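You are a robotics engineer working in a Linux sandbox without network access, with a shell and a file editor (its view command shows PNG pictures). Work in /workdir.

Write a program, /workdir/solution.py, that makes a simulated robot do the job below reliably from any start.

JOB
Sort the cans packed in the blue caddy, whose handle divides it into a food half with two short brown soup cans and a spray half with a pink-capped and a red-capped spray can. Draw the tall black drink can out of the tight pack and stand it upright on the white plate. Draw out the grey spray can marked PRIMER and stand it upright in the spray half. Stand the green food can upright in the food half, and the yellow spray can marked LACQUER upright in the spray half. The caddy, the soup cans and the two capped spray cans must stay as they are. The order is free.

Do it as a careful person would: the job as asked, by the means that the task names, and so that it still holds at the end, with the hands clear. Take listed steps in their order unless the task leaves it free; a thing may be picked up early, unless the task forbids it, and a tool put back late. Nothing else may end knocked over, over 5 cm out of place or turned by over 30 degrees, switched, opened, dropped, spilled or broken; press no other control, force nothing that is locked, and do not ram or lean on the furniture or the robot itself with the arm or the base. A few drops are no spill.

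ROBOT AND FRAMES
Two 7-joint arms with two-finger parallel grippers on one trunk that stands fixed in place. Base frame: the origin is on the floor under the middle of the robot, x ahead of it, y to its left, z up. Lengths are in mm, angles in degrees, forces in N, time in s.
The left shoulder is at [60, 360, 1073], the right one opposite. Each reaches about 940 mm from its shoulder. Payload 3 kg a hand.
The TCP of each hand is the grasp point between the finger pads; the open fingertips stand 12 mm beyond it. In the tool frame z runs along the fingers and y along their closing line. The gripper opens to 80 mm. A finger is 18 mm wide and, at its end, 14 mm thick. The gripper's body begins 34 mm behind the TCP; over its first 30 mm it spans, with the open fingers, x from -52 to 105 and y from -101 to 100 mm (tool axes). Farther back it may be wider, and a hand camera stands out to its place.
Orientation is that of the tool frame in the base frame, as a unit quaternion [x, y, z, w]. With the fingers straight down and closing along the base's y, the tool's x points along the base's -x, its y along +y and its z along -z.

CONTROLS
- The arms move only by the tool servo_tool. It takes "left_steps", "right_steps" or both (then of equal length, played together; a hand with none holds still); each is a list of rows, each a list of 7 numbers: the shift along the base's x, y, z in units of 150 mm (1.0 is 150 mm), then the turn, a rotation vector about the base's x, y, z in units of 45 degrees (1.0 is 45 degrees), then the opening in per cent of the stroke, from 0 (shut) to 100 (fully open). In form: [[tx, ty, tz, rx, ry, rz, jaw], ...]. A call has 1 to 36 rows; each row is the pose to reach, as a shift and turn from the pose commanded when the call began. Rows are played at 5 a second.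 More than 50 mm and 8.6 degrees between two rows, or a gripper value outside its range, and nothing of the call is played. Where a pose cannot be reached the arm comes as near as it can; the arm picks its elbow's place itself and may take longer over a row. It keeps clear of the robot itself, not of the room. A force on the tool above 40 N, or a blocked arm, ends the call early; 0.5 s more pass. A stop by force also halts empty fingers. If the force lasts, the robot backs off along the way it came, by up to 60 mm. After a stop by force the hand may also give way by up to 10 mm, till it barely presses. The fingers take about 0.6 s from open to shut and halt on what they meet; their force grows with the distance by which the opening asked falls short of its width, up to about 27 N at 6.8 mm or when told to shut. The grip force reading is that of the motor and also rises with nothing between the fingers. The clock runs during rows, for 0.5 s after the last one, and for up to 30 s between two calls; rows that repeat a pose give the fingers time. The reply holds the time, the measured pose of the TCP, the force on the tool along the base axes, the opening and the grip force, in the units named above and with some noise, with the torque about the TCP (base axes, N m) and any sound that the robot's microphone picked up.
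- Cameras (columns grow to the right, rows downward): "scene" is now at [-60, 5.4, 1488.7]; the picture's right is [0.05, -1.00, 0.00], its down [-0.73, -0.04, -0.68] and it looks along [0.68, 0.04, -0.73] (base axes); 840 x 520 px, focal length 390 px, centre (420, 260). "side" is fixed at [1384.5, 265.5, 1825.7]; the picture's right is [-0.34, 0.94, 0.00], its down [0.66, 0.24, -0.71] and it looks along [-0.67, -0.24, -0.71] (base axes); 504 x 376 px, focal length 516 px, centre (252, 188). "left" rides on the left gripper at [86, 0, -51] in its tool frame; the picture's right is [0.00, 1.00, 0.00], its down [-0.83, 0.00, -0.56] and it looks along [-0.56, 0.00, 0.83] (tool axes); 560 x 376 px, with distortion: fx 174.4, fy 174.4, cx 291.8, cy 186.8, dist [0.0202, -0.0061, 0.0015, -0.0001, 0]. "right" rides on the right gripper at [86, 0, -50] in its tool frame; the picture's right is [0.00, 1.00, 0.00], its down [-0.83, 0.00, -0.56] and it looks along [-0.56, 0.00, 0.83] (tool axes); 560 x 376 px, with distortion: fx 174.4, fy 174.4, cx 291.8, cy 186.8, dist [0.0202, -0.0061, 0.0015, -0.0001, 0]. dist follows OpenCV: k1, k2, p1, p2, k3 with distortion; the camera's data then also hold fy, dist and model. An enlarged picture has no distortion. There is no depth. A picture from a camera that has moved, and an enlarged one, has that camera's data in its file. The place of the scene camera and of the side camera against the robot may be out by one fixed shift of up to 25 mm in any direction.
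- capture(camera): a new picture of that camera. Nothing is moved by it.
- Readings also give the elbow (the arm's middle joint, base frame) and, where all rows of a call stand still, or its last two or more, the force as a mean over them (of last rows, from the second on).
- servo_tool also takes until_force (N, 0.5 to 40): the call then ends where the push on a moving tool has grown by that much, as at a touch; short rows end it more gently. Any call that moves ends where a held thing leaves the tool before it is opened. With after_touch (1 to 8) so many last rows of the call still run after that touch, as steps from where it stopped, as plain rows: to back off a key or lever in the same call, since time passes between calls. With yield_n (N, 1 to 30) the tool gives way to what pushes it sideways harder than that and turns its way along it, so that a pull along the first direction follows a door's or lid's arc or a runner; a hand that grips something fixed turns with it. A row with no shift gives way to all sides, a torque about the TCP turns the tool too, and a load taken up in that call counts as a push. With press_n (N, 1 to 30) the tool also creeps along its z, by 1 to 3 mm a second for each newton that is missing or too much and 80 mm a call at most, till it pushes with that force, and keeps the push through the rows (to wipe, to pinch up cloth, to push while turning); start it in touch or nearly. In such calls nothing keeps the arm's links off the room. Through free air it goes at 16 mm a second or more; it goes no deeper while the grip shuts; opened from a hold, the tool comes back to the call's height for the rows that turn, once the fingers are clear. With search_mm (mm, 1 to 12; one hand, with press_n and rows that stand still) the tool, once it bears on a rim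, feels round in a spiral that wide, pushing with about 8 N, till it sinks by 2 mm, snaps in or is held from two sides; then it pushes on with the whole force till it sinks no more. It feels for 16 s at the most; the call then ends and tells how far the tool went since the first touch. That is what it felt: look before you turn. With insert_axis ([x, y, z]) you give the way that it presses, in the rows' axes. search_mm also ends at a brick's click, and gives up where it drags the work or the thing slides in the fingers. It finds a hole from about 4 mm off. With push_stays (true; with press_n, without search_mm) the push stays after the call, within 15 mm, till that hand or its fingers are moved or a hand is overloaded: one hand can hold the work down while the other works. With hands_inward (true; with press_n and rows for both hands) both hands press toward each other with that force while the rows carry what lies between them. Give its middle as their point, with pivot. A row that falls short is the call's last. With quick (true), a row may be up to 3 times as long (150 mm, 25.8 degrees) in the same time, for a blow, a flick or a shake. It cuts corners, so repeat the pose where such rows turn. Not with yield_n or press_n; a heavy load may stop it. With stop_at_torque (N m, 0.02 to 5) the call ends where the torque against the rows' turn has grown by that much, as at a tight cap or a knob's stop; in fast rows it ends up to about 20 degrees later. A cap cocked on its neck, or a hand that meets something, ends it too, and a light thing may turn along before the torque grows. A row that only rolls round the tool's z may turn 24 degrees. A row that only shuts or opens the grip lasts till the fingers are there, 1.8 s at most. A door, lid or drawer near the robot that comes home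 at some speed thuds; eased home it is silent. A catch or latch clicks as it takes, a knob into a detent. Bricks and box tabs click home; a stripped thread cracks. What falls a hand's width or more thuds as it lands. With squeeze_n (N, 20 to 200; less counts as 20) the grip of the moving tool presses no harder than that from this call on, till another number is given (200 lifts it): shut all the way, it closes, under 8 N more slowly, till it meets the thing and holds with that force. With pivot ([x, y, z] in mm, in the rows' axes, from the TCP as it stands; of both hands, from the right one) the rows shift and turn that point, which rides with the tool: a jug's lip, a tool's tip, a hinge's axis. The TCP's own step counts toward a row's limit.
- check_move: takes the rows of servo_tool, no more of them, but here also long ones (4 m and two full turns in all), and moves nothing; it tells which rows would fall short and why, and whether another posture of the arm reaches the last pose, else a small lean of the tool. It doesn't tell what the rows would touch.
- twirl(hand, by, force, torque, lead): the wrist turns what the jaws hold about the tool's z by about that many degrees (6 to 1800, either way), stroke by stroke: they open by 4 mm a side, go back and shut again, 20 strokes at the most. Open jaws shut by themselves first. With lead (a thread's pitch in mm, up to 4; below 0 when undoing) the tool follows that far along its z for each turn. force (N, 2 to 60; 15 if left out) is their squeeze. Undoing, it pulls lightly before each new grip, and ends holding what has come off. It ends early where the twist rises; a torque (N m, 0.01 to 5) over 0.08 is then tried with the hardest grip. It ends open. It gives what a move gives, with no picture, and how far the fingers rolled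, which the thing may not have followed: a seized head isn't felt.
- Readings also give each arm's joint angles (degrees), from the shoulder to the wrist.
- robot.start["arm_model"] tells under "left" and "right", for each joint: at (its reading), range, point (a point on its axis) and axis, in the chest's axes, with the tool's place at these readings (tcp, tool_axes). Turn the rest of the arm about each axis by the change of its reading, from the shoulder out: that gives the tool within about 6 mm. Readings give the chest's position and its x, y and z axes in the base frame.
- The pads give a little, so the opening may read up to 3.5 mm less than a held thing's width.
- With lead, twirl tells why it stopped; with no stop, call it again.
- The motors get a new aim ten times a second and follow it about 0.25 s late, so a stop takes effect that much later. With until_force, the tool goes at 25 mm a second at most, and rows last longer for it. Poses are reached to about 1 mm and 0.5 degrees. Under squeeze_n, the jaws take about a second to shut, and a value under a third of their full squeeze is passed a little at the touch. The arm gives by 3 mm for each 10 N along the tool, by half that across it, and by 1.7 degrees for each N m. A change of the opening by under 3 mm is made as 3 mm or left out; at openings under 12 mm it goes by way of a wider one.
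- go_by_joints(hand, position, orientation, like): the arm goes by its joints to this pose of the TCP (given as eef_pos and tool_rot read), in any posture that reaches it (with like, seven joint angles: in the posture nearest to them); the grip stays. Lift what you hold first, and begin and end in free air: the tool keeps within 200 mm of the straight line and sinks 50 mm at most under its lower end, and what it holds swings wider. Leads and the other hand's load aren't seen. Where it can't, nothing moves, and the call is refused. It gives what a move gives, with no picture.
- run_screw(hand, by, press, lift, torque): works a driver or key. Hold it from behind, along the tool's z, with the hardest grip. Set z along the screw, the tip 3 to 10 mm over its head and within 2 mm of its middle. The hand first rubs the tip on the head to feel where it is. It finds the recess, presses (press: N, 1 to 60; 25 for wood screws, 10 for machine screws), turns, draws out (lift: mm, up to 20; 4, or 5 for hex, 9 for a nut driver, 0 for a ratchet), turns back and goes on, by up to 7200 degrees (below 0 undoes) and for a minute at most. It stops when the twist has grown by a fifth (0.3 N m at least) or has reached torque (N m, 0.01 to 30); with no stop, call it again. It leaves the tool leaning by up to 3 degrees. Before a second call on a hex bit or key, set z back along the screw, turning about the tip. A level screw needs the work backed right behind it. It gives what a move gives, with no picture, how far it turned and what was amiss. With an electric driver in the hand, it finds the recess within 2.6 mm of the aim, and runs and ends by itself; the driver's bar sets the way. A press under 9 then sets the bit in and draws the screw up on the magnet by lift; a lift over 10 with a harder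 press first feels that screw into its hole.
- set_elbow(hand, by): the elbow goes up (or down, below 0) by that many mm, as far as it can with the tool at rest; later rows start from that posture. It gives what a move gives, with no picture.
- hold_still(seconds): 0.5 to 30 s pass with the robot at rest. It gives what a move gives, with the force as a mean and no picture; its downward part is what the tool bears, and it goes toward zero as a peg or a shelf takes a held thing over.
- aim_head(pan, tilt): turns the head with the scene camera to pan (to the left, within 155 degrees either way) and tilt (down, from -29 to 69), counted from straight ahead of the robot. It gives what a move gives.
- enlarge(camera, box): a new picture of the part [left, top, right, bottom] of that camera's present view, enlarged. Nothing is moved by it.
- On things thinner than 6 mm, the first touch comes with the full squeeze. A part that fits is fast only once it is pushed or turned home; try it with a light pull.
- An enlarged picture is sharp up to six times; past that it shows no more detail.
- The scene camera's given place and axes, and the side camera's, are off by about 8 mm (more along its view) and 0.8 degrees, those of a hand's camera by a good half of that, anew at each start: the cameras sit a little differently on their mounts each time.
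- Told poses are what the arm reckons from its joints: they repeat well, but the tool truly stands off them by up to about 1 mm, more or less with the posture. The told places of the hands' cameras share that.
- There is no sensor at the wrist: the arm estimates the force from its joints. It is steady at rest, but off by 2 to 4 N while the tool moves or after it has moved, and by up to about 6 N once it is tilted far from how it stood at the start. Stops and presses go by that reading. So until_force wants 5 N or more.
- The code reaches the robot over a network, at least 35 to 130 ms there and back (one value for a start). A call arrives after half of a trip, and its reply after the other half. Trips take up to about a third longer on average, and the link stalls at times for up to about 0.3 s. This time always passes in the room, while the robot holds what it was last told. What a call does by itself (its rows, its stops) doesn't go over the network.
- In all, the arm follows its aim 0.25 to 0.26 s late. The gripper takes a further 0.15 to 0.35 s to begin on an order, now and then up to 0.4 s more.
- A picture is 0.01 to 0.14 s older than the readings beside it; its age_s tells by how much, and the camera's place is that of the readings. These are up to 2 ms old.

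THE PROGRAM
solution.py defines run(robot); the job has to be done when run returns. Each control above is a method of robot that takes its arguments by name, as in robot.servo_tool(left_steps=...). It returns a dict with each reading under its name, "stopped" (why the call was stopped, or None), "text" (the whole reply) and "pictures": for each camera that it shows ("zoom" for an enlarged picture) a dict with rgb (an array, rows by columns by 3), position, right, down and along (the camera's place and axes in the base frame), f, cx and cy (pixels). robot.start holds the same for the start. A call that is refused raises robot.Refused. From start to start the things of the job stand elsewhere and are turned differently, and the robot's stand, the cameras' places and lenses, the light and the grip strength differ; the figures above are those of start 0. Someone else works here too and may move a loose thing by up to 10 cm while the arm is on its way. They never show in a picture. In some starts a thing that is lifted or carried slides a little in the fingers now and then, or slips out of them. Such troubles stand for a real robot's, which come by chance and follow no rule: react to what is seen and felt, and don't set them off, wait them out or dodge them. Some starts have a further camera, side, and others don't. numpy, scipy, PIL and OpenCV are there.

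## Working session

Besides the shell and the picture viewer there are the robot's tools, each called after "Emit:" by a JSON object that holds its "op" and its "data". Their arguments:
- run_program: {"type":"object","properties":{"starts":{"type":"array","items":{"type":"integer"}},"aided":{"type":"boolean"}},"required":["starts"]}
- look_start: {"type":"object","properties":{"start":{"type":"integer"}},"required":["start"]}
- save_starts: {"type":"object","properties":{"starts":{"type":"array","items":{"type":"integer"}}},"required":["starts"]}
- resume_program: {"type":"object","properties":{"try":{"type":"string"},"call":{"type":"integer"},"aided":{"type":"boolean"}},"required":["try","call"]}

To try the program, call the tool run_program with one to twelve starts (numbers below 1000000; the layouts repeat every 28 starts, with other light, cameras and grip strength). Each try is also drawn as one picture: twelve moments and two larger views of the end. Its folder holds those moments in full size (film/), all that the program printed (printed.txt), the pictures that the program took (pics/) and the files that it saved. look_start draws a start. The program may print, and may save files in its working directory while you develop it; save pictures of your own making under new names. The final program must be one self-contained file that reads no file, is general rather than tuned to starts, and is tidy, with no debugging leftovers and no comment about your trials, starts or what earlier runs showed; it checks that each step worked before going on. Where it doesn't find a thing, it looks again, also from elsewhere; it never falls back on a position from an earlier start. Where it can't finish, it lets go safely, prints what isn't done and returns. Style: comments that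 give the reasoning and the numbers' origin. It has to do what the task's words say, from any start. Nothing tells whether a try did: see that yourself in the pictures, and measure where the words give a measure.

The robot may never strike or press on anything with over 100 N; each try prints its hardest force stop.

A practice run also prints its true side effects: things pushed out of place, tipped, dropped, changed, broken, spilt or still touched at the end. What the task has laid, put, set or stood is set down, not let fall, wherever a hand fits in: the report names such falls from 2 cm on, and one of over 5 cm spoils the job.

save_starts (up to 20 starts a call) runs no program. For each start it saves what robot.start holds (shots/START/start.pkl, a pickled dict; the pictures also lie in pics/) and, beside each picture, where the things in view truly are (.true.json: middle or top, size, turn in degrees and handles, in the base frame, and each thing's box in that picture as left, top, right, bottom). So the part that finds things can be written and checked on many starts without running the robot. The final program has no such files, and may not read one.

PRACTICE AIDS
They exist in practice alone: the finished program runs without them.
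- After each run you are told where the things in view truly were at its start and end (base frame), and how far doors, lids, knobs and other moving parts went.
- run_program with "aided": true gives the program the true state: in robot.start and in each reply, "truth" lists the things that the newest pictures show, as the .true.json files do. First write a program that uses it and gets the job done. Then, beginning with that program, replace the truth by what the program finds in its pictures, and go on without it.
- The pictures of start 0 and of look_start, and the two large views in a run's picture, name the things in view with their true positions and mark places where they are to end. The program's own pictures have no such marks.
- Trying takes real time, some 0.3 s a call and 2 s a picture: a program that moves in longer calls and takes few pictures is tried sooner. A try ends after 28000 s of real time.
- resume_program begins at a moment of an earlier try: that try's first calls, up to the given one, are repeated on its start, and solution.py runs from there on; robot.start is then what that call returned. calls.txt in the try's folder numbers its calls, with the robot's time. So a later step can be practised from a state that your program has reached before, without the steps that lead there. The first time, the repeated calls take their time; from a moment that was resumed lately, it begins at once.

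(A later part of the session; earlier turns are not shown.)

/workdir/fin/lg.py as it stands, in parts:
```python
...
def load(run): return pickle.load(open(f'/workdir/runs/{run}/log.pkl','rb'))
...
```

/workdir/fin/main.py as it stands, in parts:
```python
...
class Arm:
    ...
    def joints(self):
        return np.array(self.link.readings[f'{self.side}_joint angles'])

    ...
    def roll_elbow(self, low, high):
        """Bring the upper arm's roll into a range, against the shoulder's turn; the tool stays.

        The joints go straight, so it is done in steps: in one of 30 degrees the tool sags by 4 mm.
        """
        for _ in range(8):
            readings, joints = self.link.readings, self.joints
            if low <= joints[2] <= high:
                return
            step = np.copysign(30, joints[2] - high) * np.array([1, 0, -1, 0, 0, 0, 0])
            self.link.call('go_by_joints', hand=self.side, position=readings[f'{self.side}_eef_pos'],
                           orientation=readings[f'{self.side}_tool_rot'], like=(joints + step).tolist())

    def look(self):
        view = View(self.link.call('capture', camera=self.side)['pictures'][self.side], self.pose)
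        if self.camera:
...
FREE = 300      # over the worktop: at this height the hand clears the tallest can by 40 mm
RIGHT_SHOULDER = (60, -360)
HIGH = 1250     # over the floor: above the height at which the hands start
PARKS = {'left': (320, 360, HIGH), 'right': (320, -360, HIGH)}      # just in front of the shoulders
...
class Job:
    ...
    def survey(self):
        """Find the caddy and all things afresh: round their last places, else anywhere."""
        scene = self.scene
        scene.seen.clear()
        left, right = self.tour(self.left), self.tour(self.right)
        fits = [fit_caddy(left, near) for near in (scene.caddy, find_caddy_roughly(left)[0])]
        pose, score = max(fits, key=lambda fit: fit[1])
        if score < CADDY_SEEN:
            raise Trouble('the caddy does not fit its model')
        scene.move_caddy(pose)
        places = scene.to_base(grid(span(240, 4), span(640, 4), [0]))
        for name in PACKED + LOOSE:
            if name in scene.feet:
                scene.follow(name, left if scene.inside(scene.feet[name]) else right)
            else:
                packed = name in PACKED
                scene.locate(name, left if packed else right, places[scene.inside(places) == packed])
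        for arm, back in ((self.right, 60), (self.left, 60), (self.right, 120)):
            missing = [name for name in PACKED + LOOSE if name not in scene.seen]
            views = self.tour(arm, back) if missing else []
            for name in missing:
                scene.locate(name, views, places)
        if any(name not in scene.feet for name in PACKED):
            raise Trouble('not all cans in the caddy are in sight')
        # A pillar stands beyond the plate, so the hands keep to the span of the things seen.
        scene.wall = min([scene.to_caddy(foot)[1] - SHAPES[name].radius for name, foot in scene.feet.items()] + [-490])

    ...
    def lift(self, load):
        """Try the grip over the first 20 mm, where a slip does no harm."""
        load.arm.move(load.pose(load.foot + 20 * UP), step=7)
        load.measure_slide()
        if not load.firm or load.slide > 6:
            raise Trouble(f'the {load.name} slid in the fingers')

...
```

View /workdir/v/o.png

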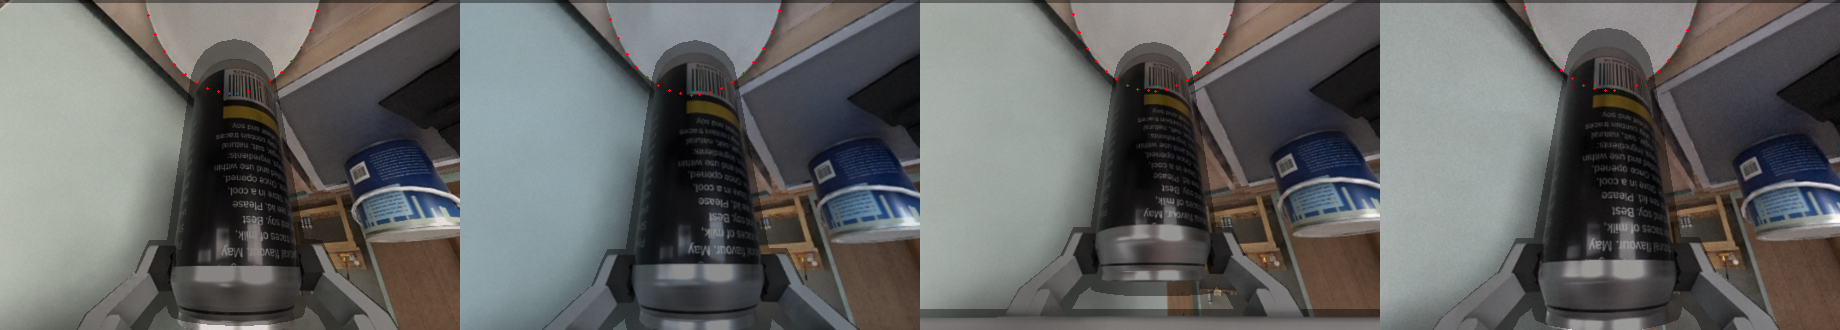

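```bash
cd /workdir/fin; cat > margins.py <<'EOF'
import sys,numpy as np
from lg import load
for run in sys.argv[1:]:
    L=load(run); print('==',run)
    d={}
    for l in L:
        if l[0]=='search': d.setdefault((l[1][:5],len(l[2])),[]).append((l[4],l[5]))
    print(' '.join(f'{k[0]}{k[1]}:{min(a for a,b in v):.2f}/{min(a-b for a,b in v):.2f}' for k,v in sorted(d.items())))
    for k in('survey','feel_down','measure_slide','take','choose_yaw','refused'):
        v=[l[1] for l in L if l[0]==k][:12]
        if v: print(k,' '.join(str(np.round(x,1)) if k=='survey' else ','.join(str(y)[:5] for y in x) for x in v))
EOF
python3 margins.py 014_start125 014_start134 014_start142 014_start160; python3 lg.py 014_start142 55 125 1 | cut -c1-150 | grep -v " see " | head -32
```

```text
== 014_start125
drink1:0.85/0.13 drink4:0.82/0.35 green1:0.64/0.20 green4:0.58/0.23 lacqu1:0.84/0.27 lacqu4:0.62/0.39 pink 4:0.89/0.30 plate1:0.87/0.27 plate4:0.89/0.14 prime1:0.77/0.20 prime4:0.67/0.25 red c4:0.86/0.34 soup 4:1.04/0.01
survey [620.6 238.5 839.3   0.1] [620.9 238.4 839.2  -0.1]
feel_down lacqu,1.0 lacqu,-0.1 prime,0.3 drink,-0.2 green,-0.5
measure_slide lacqu,0,63.6 lacqu,0,63.6 prime,0,63.4 prime,1,63.1 drink,5,65.0 drink,8,65.0 green,0,74.6 green,0,74.6
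take lacqu,63.6,32.9 lacqu,62.9,32.8 prime,63.4,32.9 drink,65.5,33.3 green,74.6,33.8
choose_yaw lacqu,28,24.2 lacqu,0,15.0 prime,40,2.1 drink,24,15.2 green,-68,16.4
== 014_start134
drink1:0.80/0.11 drink4:0.81/0.38 green1:0.59/0.19 green4:0.54/0.21 lacqu1:0.71/0.12 lacqu4:0.57/0.29 pink 4:0.87/0.27 plate1:0.69/0.04 plate4:0.85/0.11 prime1:0.75/0.21 prime4:0.64/0.25 red c4:0.81/0.17 soup 4:0.99/0.03
survey [620.6 240.6 839.7   0.1] [621.1 240.3 839.8  -0.1] [622.1 240.8 839.2  -0.2] [621.7 240.8 839.6  -0.1]
feel_down lacqu,1.1 lacqu,0.9 prime,6.0 drink,11.7 drink,5.2 green,0.2
measure_slide lacqu,0,62.8 lacqu,0,62.8 prime,0,63.2 prime,1,62.8 prime,7,62.8 drink,1,65.3 drink,0,65.3 drink,0,65.1 drink,0,65.1 drink,5,65.1 green,0,74.8 green,0,74.8
take lacqu,62.8,37.2 lacqu,62.8,36.8 lacqu,62.8,37.5 prime,63.2,37.3 drink,65.3,36.7 drink,65.1,37.5 green,74.8,37.1
choose_yaw lacqu,30,15.9 lacqu,0,14.8 lacqu,0,13.7 prime,40,5.9 drink,24,15.6 drink,24,16.0 green,-68,16.4
== 014_start142
drink1:0.78/0.15 drink4:0.80/0.28 green1:0.63/0.18 green4:0.58/0.23 lacqu1:0.78/0.22 lacqu4:0.60/0.24 pink 4:0.89/0.39 plate1:0.90/0.28 plate4:0.83/0.28 prime1:0.75/0.24 prime4:0.71/0.30 red c4:0.86/0.53 soup 4:0.96/0.01
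survey [621.4 138.9 839.9  -0.2] [621.2 139.2 840.3  -0.1] [621.4 139.2 839.9  -0.1]
feel_down lacqu,0.7 lacqu,0.5 prime,2.2 drink,0.2 green,-0.1
measure_slide lacqu,0,63.6 lacqu,0,63.2 lacqu,1,63.2 prime,0,63.6 prime,0,63.6 drink,0,65.5 drink,0,65.5 green,0,74.5 green,0,74.5
take lacqu,63.6,25.1 lacqu,63.2,25.2 lacqu,62.8,25.1 prime,63.6,25.1 drink,65.5,25.6 green,74.5,25.3
choose_yaw lacqu,22,17.6 lacqu,22,17.5 lacqu,0,14.7 prime,40,6.1 drink,24,18.9 green,-72,18.2
== 014_start160
drink1:0.83/0.15 drink4:0.78/0.24 green1:0.59/0.14 green4:0.60/0.28 lacqu1:0.77/0.25 lacqu4:0.59/0.38 pink 4:0.88/0.25 plate1:0.68/-0.07 plate4:0.87/0.31 prime1:0.82/0.20 prime4:0.59/0.20 red c4:0.85/0.29 soup 4:0.97/0.08
survey [669.4 239.4 839.9  -0.4] [670.1 238.9 838.9  -0.6] [669.8 239.3 839.2  -0.6] [669.9 239.4 839.2  -0.8] [669.8 239.8 839.6  -0.6] [669.8 239.6 839.5  -0.6] [669.9 239.8 839.6  -0.6] [670.1 239.2 839.1  -0.6] [670.1 239.4 839.4  -0.7]
feel_down lacqu,1.0 lacqu,0.6 prime,0.1 drink,-0.0 drink,0.6 drink,0.2 drink,0.0 drink,-0.4 drink,-0.2 drink,0.1 drink,0.4 green,-0.2
measure_slide lacqu,0,63.0 lacqu,0,63.0 prime,0,63.4 prime,0,63.4 drink,0,65.4 drink,0,65.4 drink,0,65.6 drink,0,65.6 drink,0,65.3 drink,0,65.3 drink,0,65.4 drink,0,65.4
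take lacqu,63.0,32.9 lacqu,62.6,33.2 prime,63.4,33.1 drink,65.4,32.4 drink,65.6,33.1 drink,65.3,33.1 drink,65.4,32.9 drink,65.4,33.3 drink,65.4,32.9 drink,65.3,33.1 drink,65.3,32.6 green,74.6,33.7
choose_yaw lacqu,26,29.6 lacqu,0,15.0 prime,40,4.5 drink,24,15.3 drink,22,18.2 drink,24,17.4 drink,24,15.3 drink,24,17.8 drink,24,16.4 drink,24,18.5 drink,24,18.7 green,-76,16.6
60 servo r [  23 -266  300] y21 p70 w76 q[ 10   2  11 113  -1  46   1] el[ 146 -328 1387] 
60 choose_yaw ('lacquer', 22, 17.6)
62 servo r [  45 -256  300] y22 p45 w76 q[ 10   1  11 126   0   8   0] el[ 142 -328 1388] 
63 go_by r [  45 -256  300] y22 p45 w76 q[ 10   1  11 126   0   8   0] el[ 142 -328 1388] 
65 go_by r [  45 -256  300] y22 p45 w76 q[ 10   1  11 126   0   8   0] el[ 142 -328 1388] 
66 go_by r [  45 -256  300] y22 p45 w76 q[ 10   1  11 126   0   8   0] el[ 142 -328 1388] 
68 go_by l [-300  219  410] y-0 p90 w80 q[  7 -52  -4 136  -3  97   5] el[-136  391 1332] 
69 go_by r [  45 -256  300] y22 p45 w76 q[ 10   1  11 126   0   8   0] el[ 142 -328 1388] 
71 go_by l [-300  219  410] y-0 p90 w80 q[  7 -52  -4 136  -3  97   5] el[-136  391 1332] 
72 go_by l [-300  219  410] y-0 p90 w80 q[  7 -52  -4 136  -3  97   5] el[-136  391 1332] 
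74 go_by r [  45 -256  300] y22 p45 w76 q[ 10   1  11 126   0   8   0] el[ 142 -328 1388] 
76 servo r [  45 -258  198] y22 p45 w76 q[ 17  10   2 130 -12  -6  10] el[ 191 -315 1369] 
77 servo r [  55 -253  187] y22 p45 w76 q[ 18  13   1 128 -12  -6  10] el[ 205 -310 1361] 
80 servo r [  85 -241  155] y22 p45 w76 q[ 19  21   1 122 -11  -8  10] el[ 241 -296 1337] 
81 servo r [  85 -242  156] y22 p45 w76 q[ 21  21  -2 122 -11  -8  10] el[ 239 -292 1337] 
83 servo r [  85 -241  157] y22 p45 w64 q[ 22  21  -2 122 -11  -8  10] el[ 239 -292 1338] 
83 take ('lacquer', 63.6, 25.1)
85 servo r [  85 -242  175] y22 p45 w64 q[ 18  19   2 122 -11  -6  10] el[ 231 -300 1345] 
85 measure_slide ('lacquer', 0, 63.6)
85 route ('lacquer', 150)
87 servo r [  85 -243  286] y22 p45 w20 q[ 10   9  11 118  -5   9   4] el[ 184 -321 1373] (right hand): the held thing left the tool; the comma
89 servo r [  85 -243  287] y22 p45 w72 q[ 10   9  11 118  -5   9   4] el[ 184 -321 1373] 
91 servo r [-101 -290  359] y-0 p85 w72 q[ 12 -13  11 115   1  74  24] el[  62 -343 1399] 
93 servo r [-302 -499  410] y0 p90 w72 q[  8 -53  -4 136  -3  97   5] el[-140 -392 1329] 
95 servo l [-40  59 359] y-0 p90 w80 q[ 11  -3   6 103   0  80  17] el[ 124  339 1393] 
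96 servo l [-42  61 361] y-0 p90 w80 q[ 11  -4   6 104   1  79  16] el[ 118  340 1394] 
99 servo l [-19   0 340] y-71 p90 w80 q[ 14   4   9  97  -1  79 -48] el[ 158  323 1382] 
101 servo l [ -62 -121  341] y-30 p80 w80 q[ 21   2  14 103  -1  65   6] el[ 135  310 1387] 
102 servo l [ 40 -19 330] y-0 p90 w80 q[16 16  8 82 -2 81 23] el[ 219  305 1353] 
104 servo l [-41  59 360] y-0 p90 w80 q[ 12  -3   5 103   0  80  17] el[ 121  339 1393] 
106 servo l [-302  221  409] y0 p90 w80 q[  8 -53  -4 136  -3  96   5] el[-140  394 1329] 
108 servo r [-102 -291  360] y-0 p85 w72 q[ 11 -14  12 115   1  73  23] el[  61 -342 1399] 
```

View /workdir/runs/014_start142/film.png

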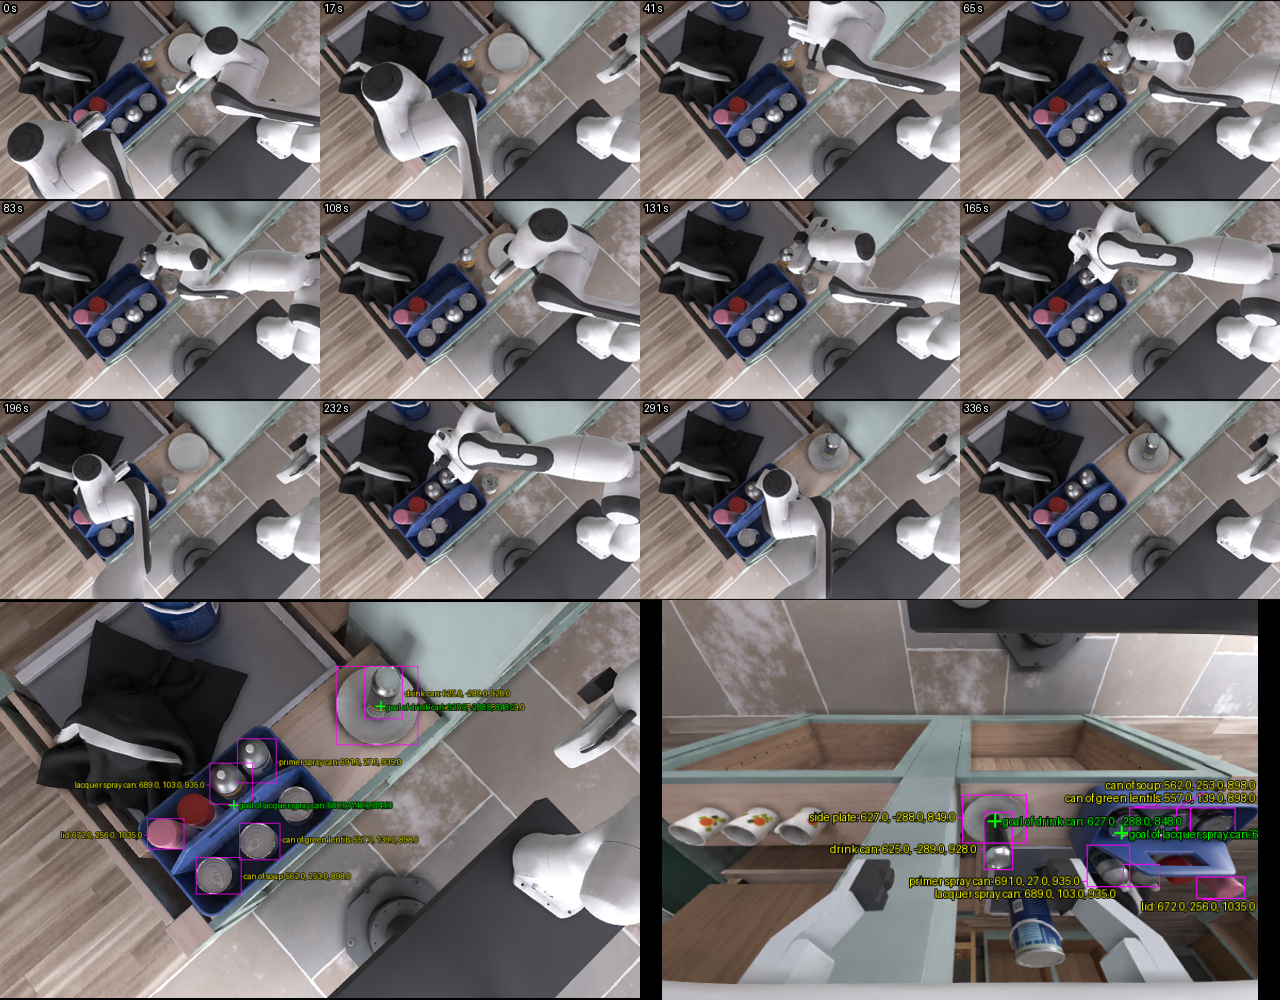

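```bash
cd /workdir/fin; grep -n "go_by" ../runs/014_start142/calls.txt | head -3 | cut -c1-400; cat > t_gj.py <<'EOF'
import sys,numpy as np
from lg import load
for run in sys.argv[1:]:
    L=[l for l in load(run) if l[0]=='call' and l[1]!='check_move' and 'left_eef_pos' in l[2]]; print('==',run); last=None
    for a,b in zip(L,L[1:]):
        if b[1]=='go_by_joints':
            q=lambda l,s:np.round(l[2][s+'_joint angles']).astype(int)
            s='right' if b[2]['right_eef_pos'][0]>350 else 'left'
            o=f'{s[0]} {q(a,s)} -> {q(b,s)} {b[2]["stopped"] or ""}'
            if o!=last: print(round(b[-1]),o)
            last=o
    el=np.array([l[2]['right_elbow'] for l in L]); print('min elbow y',el[:,1].min())
EOF
python3 t_gj.py 014_start125 014_start134 014_start142 | cut -c1-120; python3 lg.py 014_start142 150 172 1 | cut -c1-150 | grep -v " see "
```

```text
39:39 63.1 s go_by_joints
40:40 64.7 s go_by_joints
41:41 66.2 s go_by_joints
== 014_start125
62 r [ 18  11  11 112 -10  12   8] -> [ 33  11  -4 112  -1  12   2] 
63 r [ 33  11  -4 112  -1  12   2] -> [ 52  12 -24 112  12  12  -7] 
min elbow y -518.9
== 014_start134
65 r [ 15   2  15 124  -1   8   0] -> [ 36   2  -6 124   2   8  -2] 
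66 r [ 36   2  -6 124   2   8  -2] -> [ 56   3 -25 124   5   9  -5] 
98 r [ 57  -4 -21 106  -4  74  36] -> [ 38  -4  -3 105  -3  74  36] 
200 r [ 39  10   9 113 -27  14  31] -> [ 60  10 -13 114 -17  13  24] 
min elbow y -504.8
== 014_start142
63 r [ 10   1  11 126   0   8   0] -> [ 10   1  11 126   0   8   0] 
128 r [  4   1  18 126   0   8   0] -> [  4   1  18 126   0   8   0] 
155 r [ -6  18  40 105  10  19 -30] -> [ 10  16  23 104  23  20 -39] 
156 r [ 10  16  23 104  23  20 -39] -> [ 30  15   1 103  35  23 -46] 
208 r [ 37  -2   6 129  -9   8  10] -> [ 55  -2 -13 129 -11   8  12] 
min elbow y -460.2
151 servo r [  84 -240  306] y22 p45 w63 q[  4   8  18 116  -7  12   5] el[ 178 -326 1376] 
151 measure_slide ('lacquer', 1, 63.2)
152 servo r [  76 -179  306] y22 p45 w63 q[ 12  11  14 112 -20  13  20] el[ 190 -312 1369] 
153 servo r [  69 -116  308] y50 p45 w63 q[ -6  18  40 105  10  19 -30] el[ 224 -324 1353] 
155 go_by r [  69 -115  308] y50 p45 w63 q[ 10  16  23 104  23  20 -39] el[ 211 -301 1357] 
156 go_by r [  69 -115  308] y50 p45 w63 q[ 30  15   1 103  35  23 -46] el[ 198 -278 1357] 
157 servo r [  69 -117  296] y50 p45 w63 q[ 30  15   2 104  36  21 -48] el[ 200 -277 1356] 
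158 servo r [  71 -118  222] y92 p45 w63 q[ 14  28  12  90  46  54 -94] el[ 268 -290 1315] 
160 servo r [  70 -117  185] y92 p45 w63 q[ 14  30  13  91  48  51 -97] el[ 278 -288 1305] 
162 servo r [  70 -117  162] y92 p45 w63 q[ 14  32  13  92  48  49 -99] el[ 284 -287 1299] (right hand): the force on the tool changed by as muc
162 feel_down ('lacquer', 0.7)
164 servo r [  70 -118  160] y92 p45 w72 q[ 14  32  13  92  48  49 -99] el[ 285 -287 1298] 
165 servo r [  70 -117  235] y92 p45 w72 q[ 13  27  13  89  45  54 -92] el[ 266 -293 1318] 
167 servo r [  70 -118  301] y50 p45 w72 q[ 27  15   4 104  35  21 -47] el[ 201 -280 1357] 
168 servo r [  25 -168  300] y50 p70 w72 q[ 31  10  -3 101  11  51 -28] el[ 180 -294 1369] 
170 servo r [-101 -290  360] y-0 p85 w72 q[ 29 -13  -4 115  -3  73  26] el[  69 -360 1399] 
```

```bash
cd /workdir/fin; python3 - <<'EOF'
s=open('main.py').read()
def rep(a,b,n=1):
    global s
    assert s.count(a)==n,(s.count(a),a)
    s=s.replace(a,b)
rep('''                           orientation=readings[f'{self.side}_tool_rot'], like=(joints + step).tolist())
''','''                           orientation=readings[f'{self.side}_tool_rot'], like=(joints + step).tolist())
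            if abs(self.joints[2] - joints[2]) < 1:     # the arm has no nearer posture here
                return
''')
rep('''RIGHT_SHOULDER = (60, -360)
''','''RIGHT_SHOULDER = (60, -360)     # from the robot's data
''')
rep('''        """Try the grip over the first 20 mm, where a slip does no harm."""
''','''        """Raise a can just clear of its ground and check the grip before it goes any higher.
        A slide of 6 mm is a third of the side that the fingers have of it."""
''')
rep('''        # A pillar stands beyond the plate, so the hands keep to the span of the things seen.
''','''        # A pillar stands beyond the plate, so the hands keep to the span of the things seen,
        # or to the 490 mm that the caddy's half, a can and the plate take up in a row.
''')
open('main.py','w').write(s)
EOF
sed -n '/^# -* the job/,$p' main.py | sed -n '150,330p'; awk 'length>120' main.py; python3 -m pyflakes main.py 2>&1 | head
```

```text
                return yaw
        raise Impasse(f'there is no clear grip on the {name}')

    def take(self, arm, name, grip, yaws, preferred):
        """Close the fingers on a can, checking at each stage that it still stands where it did."""
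        scene = self.scene
        self.use(arm)
        arm.opening = grip.opening
        self.seek(name, grip, preferred)
        yaw = self.choose_yaw(name, grip, yaws, preferred)
        planned = scene.feet[name]
        before = grip.pose(planned, yaw, 60)
        arm.move((scene.above(before[0], FREE), tool_axes(yaw, min(grip.pitch, 70))), step=35, within=10)
        # With the upper arm leaning back, for a can near the trunk, the elbow stays in by itself.
        if grip is SPRAY_GRIP and arm.joints[1] > -10:
            arm.roll_elbow(*TUCKED)
        if not scene.follow(name, [arm.look()]) or apart(scene.feet[name], planned) > 8:
            raise Trouble(f'the {name} is no longer where it was')
        arm.move(before, step=35, within=10)
        if not scene.unmoved(name, arm.look()):
            raise Trouble(f'the {name} is no longer in front of the fingers')
        arm.move(grip.pose(scene.feet[name], yaw, 45), step=15)
        if arm.feel(grip.pose(scene.feet[name], yaw), 6):
            raise Trouble(f'the hand met something on its way to the {name}')
        arm.move(grip.pose(scene.feet[name], yaw), step=4, within=1.5)
        arm.set_opening(0)
        arm.load = Load(arm, name, grip, yaw)
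        if not arm.load.firm:
            raise Trouble(f'the fingers closed to {arm.width:.0f} mm, which is not the {name}')
        return arm.load

    def lift(self, load):
        """Raise a can just clear of its ground and check the grip before it goes any higher.
        A slide of 6 mm is a third of the side that the fingers have of it."""
        load.arm.move(load.pose(load.foot + 20 * UP), step=7)
        load.measure_slide()
        if not load.firm or load.slide > 6:
            raise Trouble(f'the {load.name} slid in the fingers')

    def haul(self, load, goal, yaw):
        """Carry a can straight up, as far as it needs, and over to above its goal. The hand
        turns only on the second leg, so that the wrist does not swing towards the pillar."""
        scene = self.scene
        corner, height = scene.route(load.name, load.foot, goal)
        if load.foot[2] < scene.caddy[2] + height - 3:
            load.carry_to(scene.above(load.foot, height), load.yaw)
            load.measure_slide()
        load.carry_to(scene.above(corner, height), load.yaw)
        load.carry_to(scene.above(goal, height), yaw)

    def feel_down(self, load):
        """Lower a can till it stands, and tell how far its foot is then over the ground.

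        The force estimate wanders by a few newtons, so an early touch is tried again. The
        aim lies 8 mm deeper than the can would need if it had not slid at all.
        """
        ground = self.scene.standing(load.name, load.foot)
        gap = np.inf
        for _ in range(4):
            before = gap
            tcp, axes = load.arm.pose
            touched = load.arm.feel((tcp - (load.foot[2] + load.slide - ground[2] + 8) * UP, axes), 5)
            gap = load.foot[2] - ground[2]
            if not touched or gap < 3 or before - gap < 2:
                break
        return gap

    def set_down(self, load):
        """Stand a can on the ground under it, and let go only if the touch came at that height."""
        ground = self.scene.standing(load.name, load.foot)
        if load.foot[2] > ground[2] + 30:
            load.carry_to(ground + 25 * UP, load.yaw, step=20)
        gap = self.feel_down(load)
        if gap > 5:
            load.measure_slide()
            gap = load.foot[2] - ground[2]
        if gap > 5:
            raise Trouble(f'the {load.name} met something {gap:.0f} mm over the ground')
        self.release(load)
        self.seek(load.name, load.grip, min(load.yaw, 50))

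    def release(self, load):
        self.scene.feet[load.name] = self.scene.standing(load.name, load.foot)
        self.scene.seen.discard(load.name)
        load.arm.load = None
        load.arm.set_opening(load.grip.release)
        self.withdraw()

    def let_go(self):
        """After trouble: take a held can back the way it came, stand it down and get clear."""
        load = self.busy and self.busy.load
        if load:
            with suppress(Trouble):
                for pose in reversed(load.trail):
                    if not load.lost:
                        load.arm.move(pose, step=20, within=10)
            with suppress(Trouble):
                if not load.lost and load.arm.width > 20:
                    self.feel_down(load)
            self.release(load)
        elif self.busy:
            self.withdraw()

    # -------- the four cans

    def need_room(self, name, foot):
        if self.scene.room_for(name, foot) < 4:
            raise Impasse(f'there is no room for the {name}')

    def shift_along(self, name):
        """Move a spray can from the end slot up to the capped cans, pinched from above.

        The pinch is slight, so the can is lifted by only 10 mm and moved in short
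        stretches: should it slip, it is not dragged far enough to tip.
        """
        scene = self.scene
        capped = min(scene.to_caddy(scene.feet[cap])[1] for cap in ('red cap', 'pink cap'))
        # The capped can's radius, half the opening at release, a finger and 3 mm to spare.
        goal = scene.to_base((END_SLOT[0] - 3, capped - (33 + 36 + 13 + 3), FLOOR_Z))
        self.need_room(name, goal)
        load = self.take(self.left, name, PINCH, [0], 0)
        for foot in np.linspace(scene.feet[name], goal, 5):
            self.left.move(load.pose(foot + 10 * UP), step=7)
            if not load.firm:
                raise Trouble(f'the {name} slipped out of the pinch')
        self.set_down(load)

    def stow_spray_can(self, name):
        scene = self.scene
        slot = scene.to_base(END_SLOT)
        other = 'lacquer' if name == 'primer' else 'primer'
        if other in scene.feet and apart(scene.feet[other], slot) < 70:
            self.shift_along(other)
        self.need_room(name, slot)
        # Pointing straight away from the shoulder, the hand leaves the elbow where it is.
        ahead, aside = scene.feet[name][:2] - RIGHT_SHOULDER
        load = self.take(self.right, name, SPRAY_GRIP, range(-30, 91, 2), np.degrees(np.arctan2(aside, ahead)))
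        self.lift(load)
        # The hand has to end along the half, but the arm reaches that heading only low down.
        self.haul(load, slot, scene.caddy[3] + 50)
        self.right.roll_elbow(*UPRIGHT)
        load.carry_to(slot + 135 * UP, load.yaw)
        load.carry_to(slot + 60 * UP, scene.caddy[3] + 92, step=15)
        self.set_down(load)

    def serve_drink(self, name):
        scene = self.scene
        if 'plate' not in scene.seen:
            raise Impasse('the plate was not found')
        load = self.take(self.right, name, DRINK_GRIP, range(-20, 61, 2), 25)
        self.lift(load)
        # From 180 mm short of the plate, the camera sees all of it beside the can.
        self.haul(load, np.array([load.foot[0], scene.feet['plate'][1] + 180, load.foot[2]]), 0)
        for _ in range(4):
            if not scene.follow('plate', [load.look_past()]):
                break
            if apart(load.foot, scene.feet['plate']) < 15:      # its flat well leaves 25 mm all round
                self.set_down(load)
                return
            # Turned by -35 degrees, the hand is narrower towards the pillar than the plate is.
            self.haul(load, scene.feet['plate'], -35)
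        raise Trouble('the plate is not seen under the drink can')

    def stow_food_can(self, name):
        scene = self.scene
        middle = scene.to_caddy((scene.feet['soup can'] + scene.feet['other soup can']) / 2)
        # 4 mm out from the middle of the half, which gives the hand more room at the handle.
        slot = scene.to_base((np.copysign(63, middle[0]), middle[1], FLOOR_Z))
        self.need_room(name, slot)
        load = self.take(self.left, name, FOOD_GRIP, range(-100, 61, 4), -40)
        self.lift(load)
        self.haul(load, slot, scene.caddy[3])
        self.set_down(load)

    def sort(self, name, step):
        """Do a step till its can is seen standing at its goal. An impasse gets a second look."""
        for attempt in range(ATTEMPTS):
            if name not in self.scene.seen or self.at_goal(name):
                return
            try:
                step(name)
HANDLE = [[(0, 0, 205), (0, s * 95, 205)] for s in (-1, 1)] + [[(0, s * 170, 114.5), (0, s * 115, 182)] for s in (-1, 1)]
TOURS = {'left': [((-40, 60, 360), 0, 90), ((-20, 0, 340), -70, 90), ((-60, -120, 340), -30, 80), ((40, -20, 330), 0, 90)],
         'right': [((-100, -290, 360), 0, 85), ((-20, -300, 340), -60, 90), ((0, -250, 330), 0, 90), ((-20, -220, 340), 80, 90)]}
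python3.13: No module named pyflakes
```

```bash
cd /workdir/fin; python3 - <<'EOF'
s=open('main.py').read()
def rep(a,b,n=1):
    global s
    assert s.count(a)==n,(s.count(a),a)
    s=s.replace(a,b)
rep('''HANDLE = [[(0, 0, 205), (0, s * 95, 205)] for s in (-1, 1)] + [[(0, s * 170, 114.5), (0, s * 115, 182)] for s in (-1, 1)]
''','''HANDLE = ([[(0, 0, 205), (0, s * 95, 205)] for s in (-1, 1)]
          + [[(0, s * 170, 114.5), (0, s * 115, 182)] for s in (-1, 1)])
''')
rep('''TOURS = {'left': [((-40, 60, 360), 0, 90), ((-20, 0, 340), -70, 90), ((-60, -120, 340), -30, 80), ((40, -20, 330), 0, 90)],
         'right': [((-100, -290, 360), 0, 85), ((-20, -300, 340), -60, 90), ((0, -250, 330), 0, 90), ((-20, -220, 340), 80, 90)]}
''','''TOURS = {'left': [((-40, 60, 360), 0, 90), ((-20, 0, 340), -70, 90),
                  ((-60, -120, 340), -30, 80), ((40, -20, 330), 0, 90)],
         'right': [((-100, -290, 360), 0, 85), ((-20, -300, 340), -60, 90),
                   ((0, -250, 330), 0, 90), ((-20, -220, 340), 80, 90)]}
''')
open('main.py','w').write(s)
EOF
python3 mock.py 0 | grep -v tight | cut -c1-200; cat main.py debug.py > ../solution.py; python3 -c "
for l in (1,4,6,7,8,10,11,12,14): print(28*(1000+37*l)+l,end=', ')"; df -h /workdir | tail -1; du -sh ../runs
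```

```text
== 0 [670. 190.] [  24. -256.] [ -70. -250.] [ -59. -438.]
The lacquer stands in the spray half.
The primer stands in the spray half.
The drink can stands on the plate.
The green can stands in the food half.
 gap=135 e=0 q4=71 q1=44 q3=25 J=0 | la gap=145 e=0 q4=66 q1=68 q3=43 J=2 | pr gap=141 e=0 q4=67 q1=76 q3=47 J=4 | dr gap=70 e=0 q4=73 q1=72 q3=44 J=0 | gr gap=124 e=0 q4=89 q1=73 q3=45 J=1
182 calls 219 s {'lac': [68.0, -36.0, 4.0], 'gre': [-63.0, 0.0, 4.0], 'pri': [71.0, -114.0, 4.0], 'dri': [-59.0, -438.0, 6.0]}
29037, 32148, 34222, 35259, 36296, 38370, 39407, 40444, 42518, /dev/vda        252G  2.8G   79G   4% /
1.1G	../runs
```

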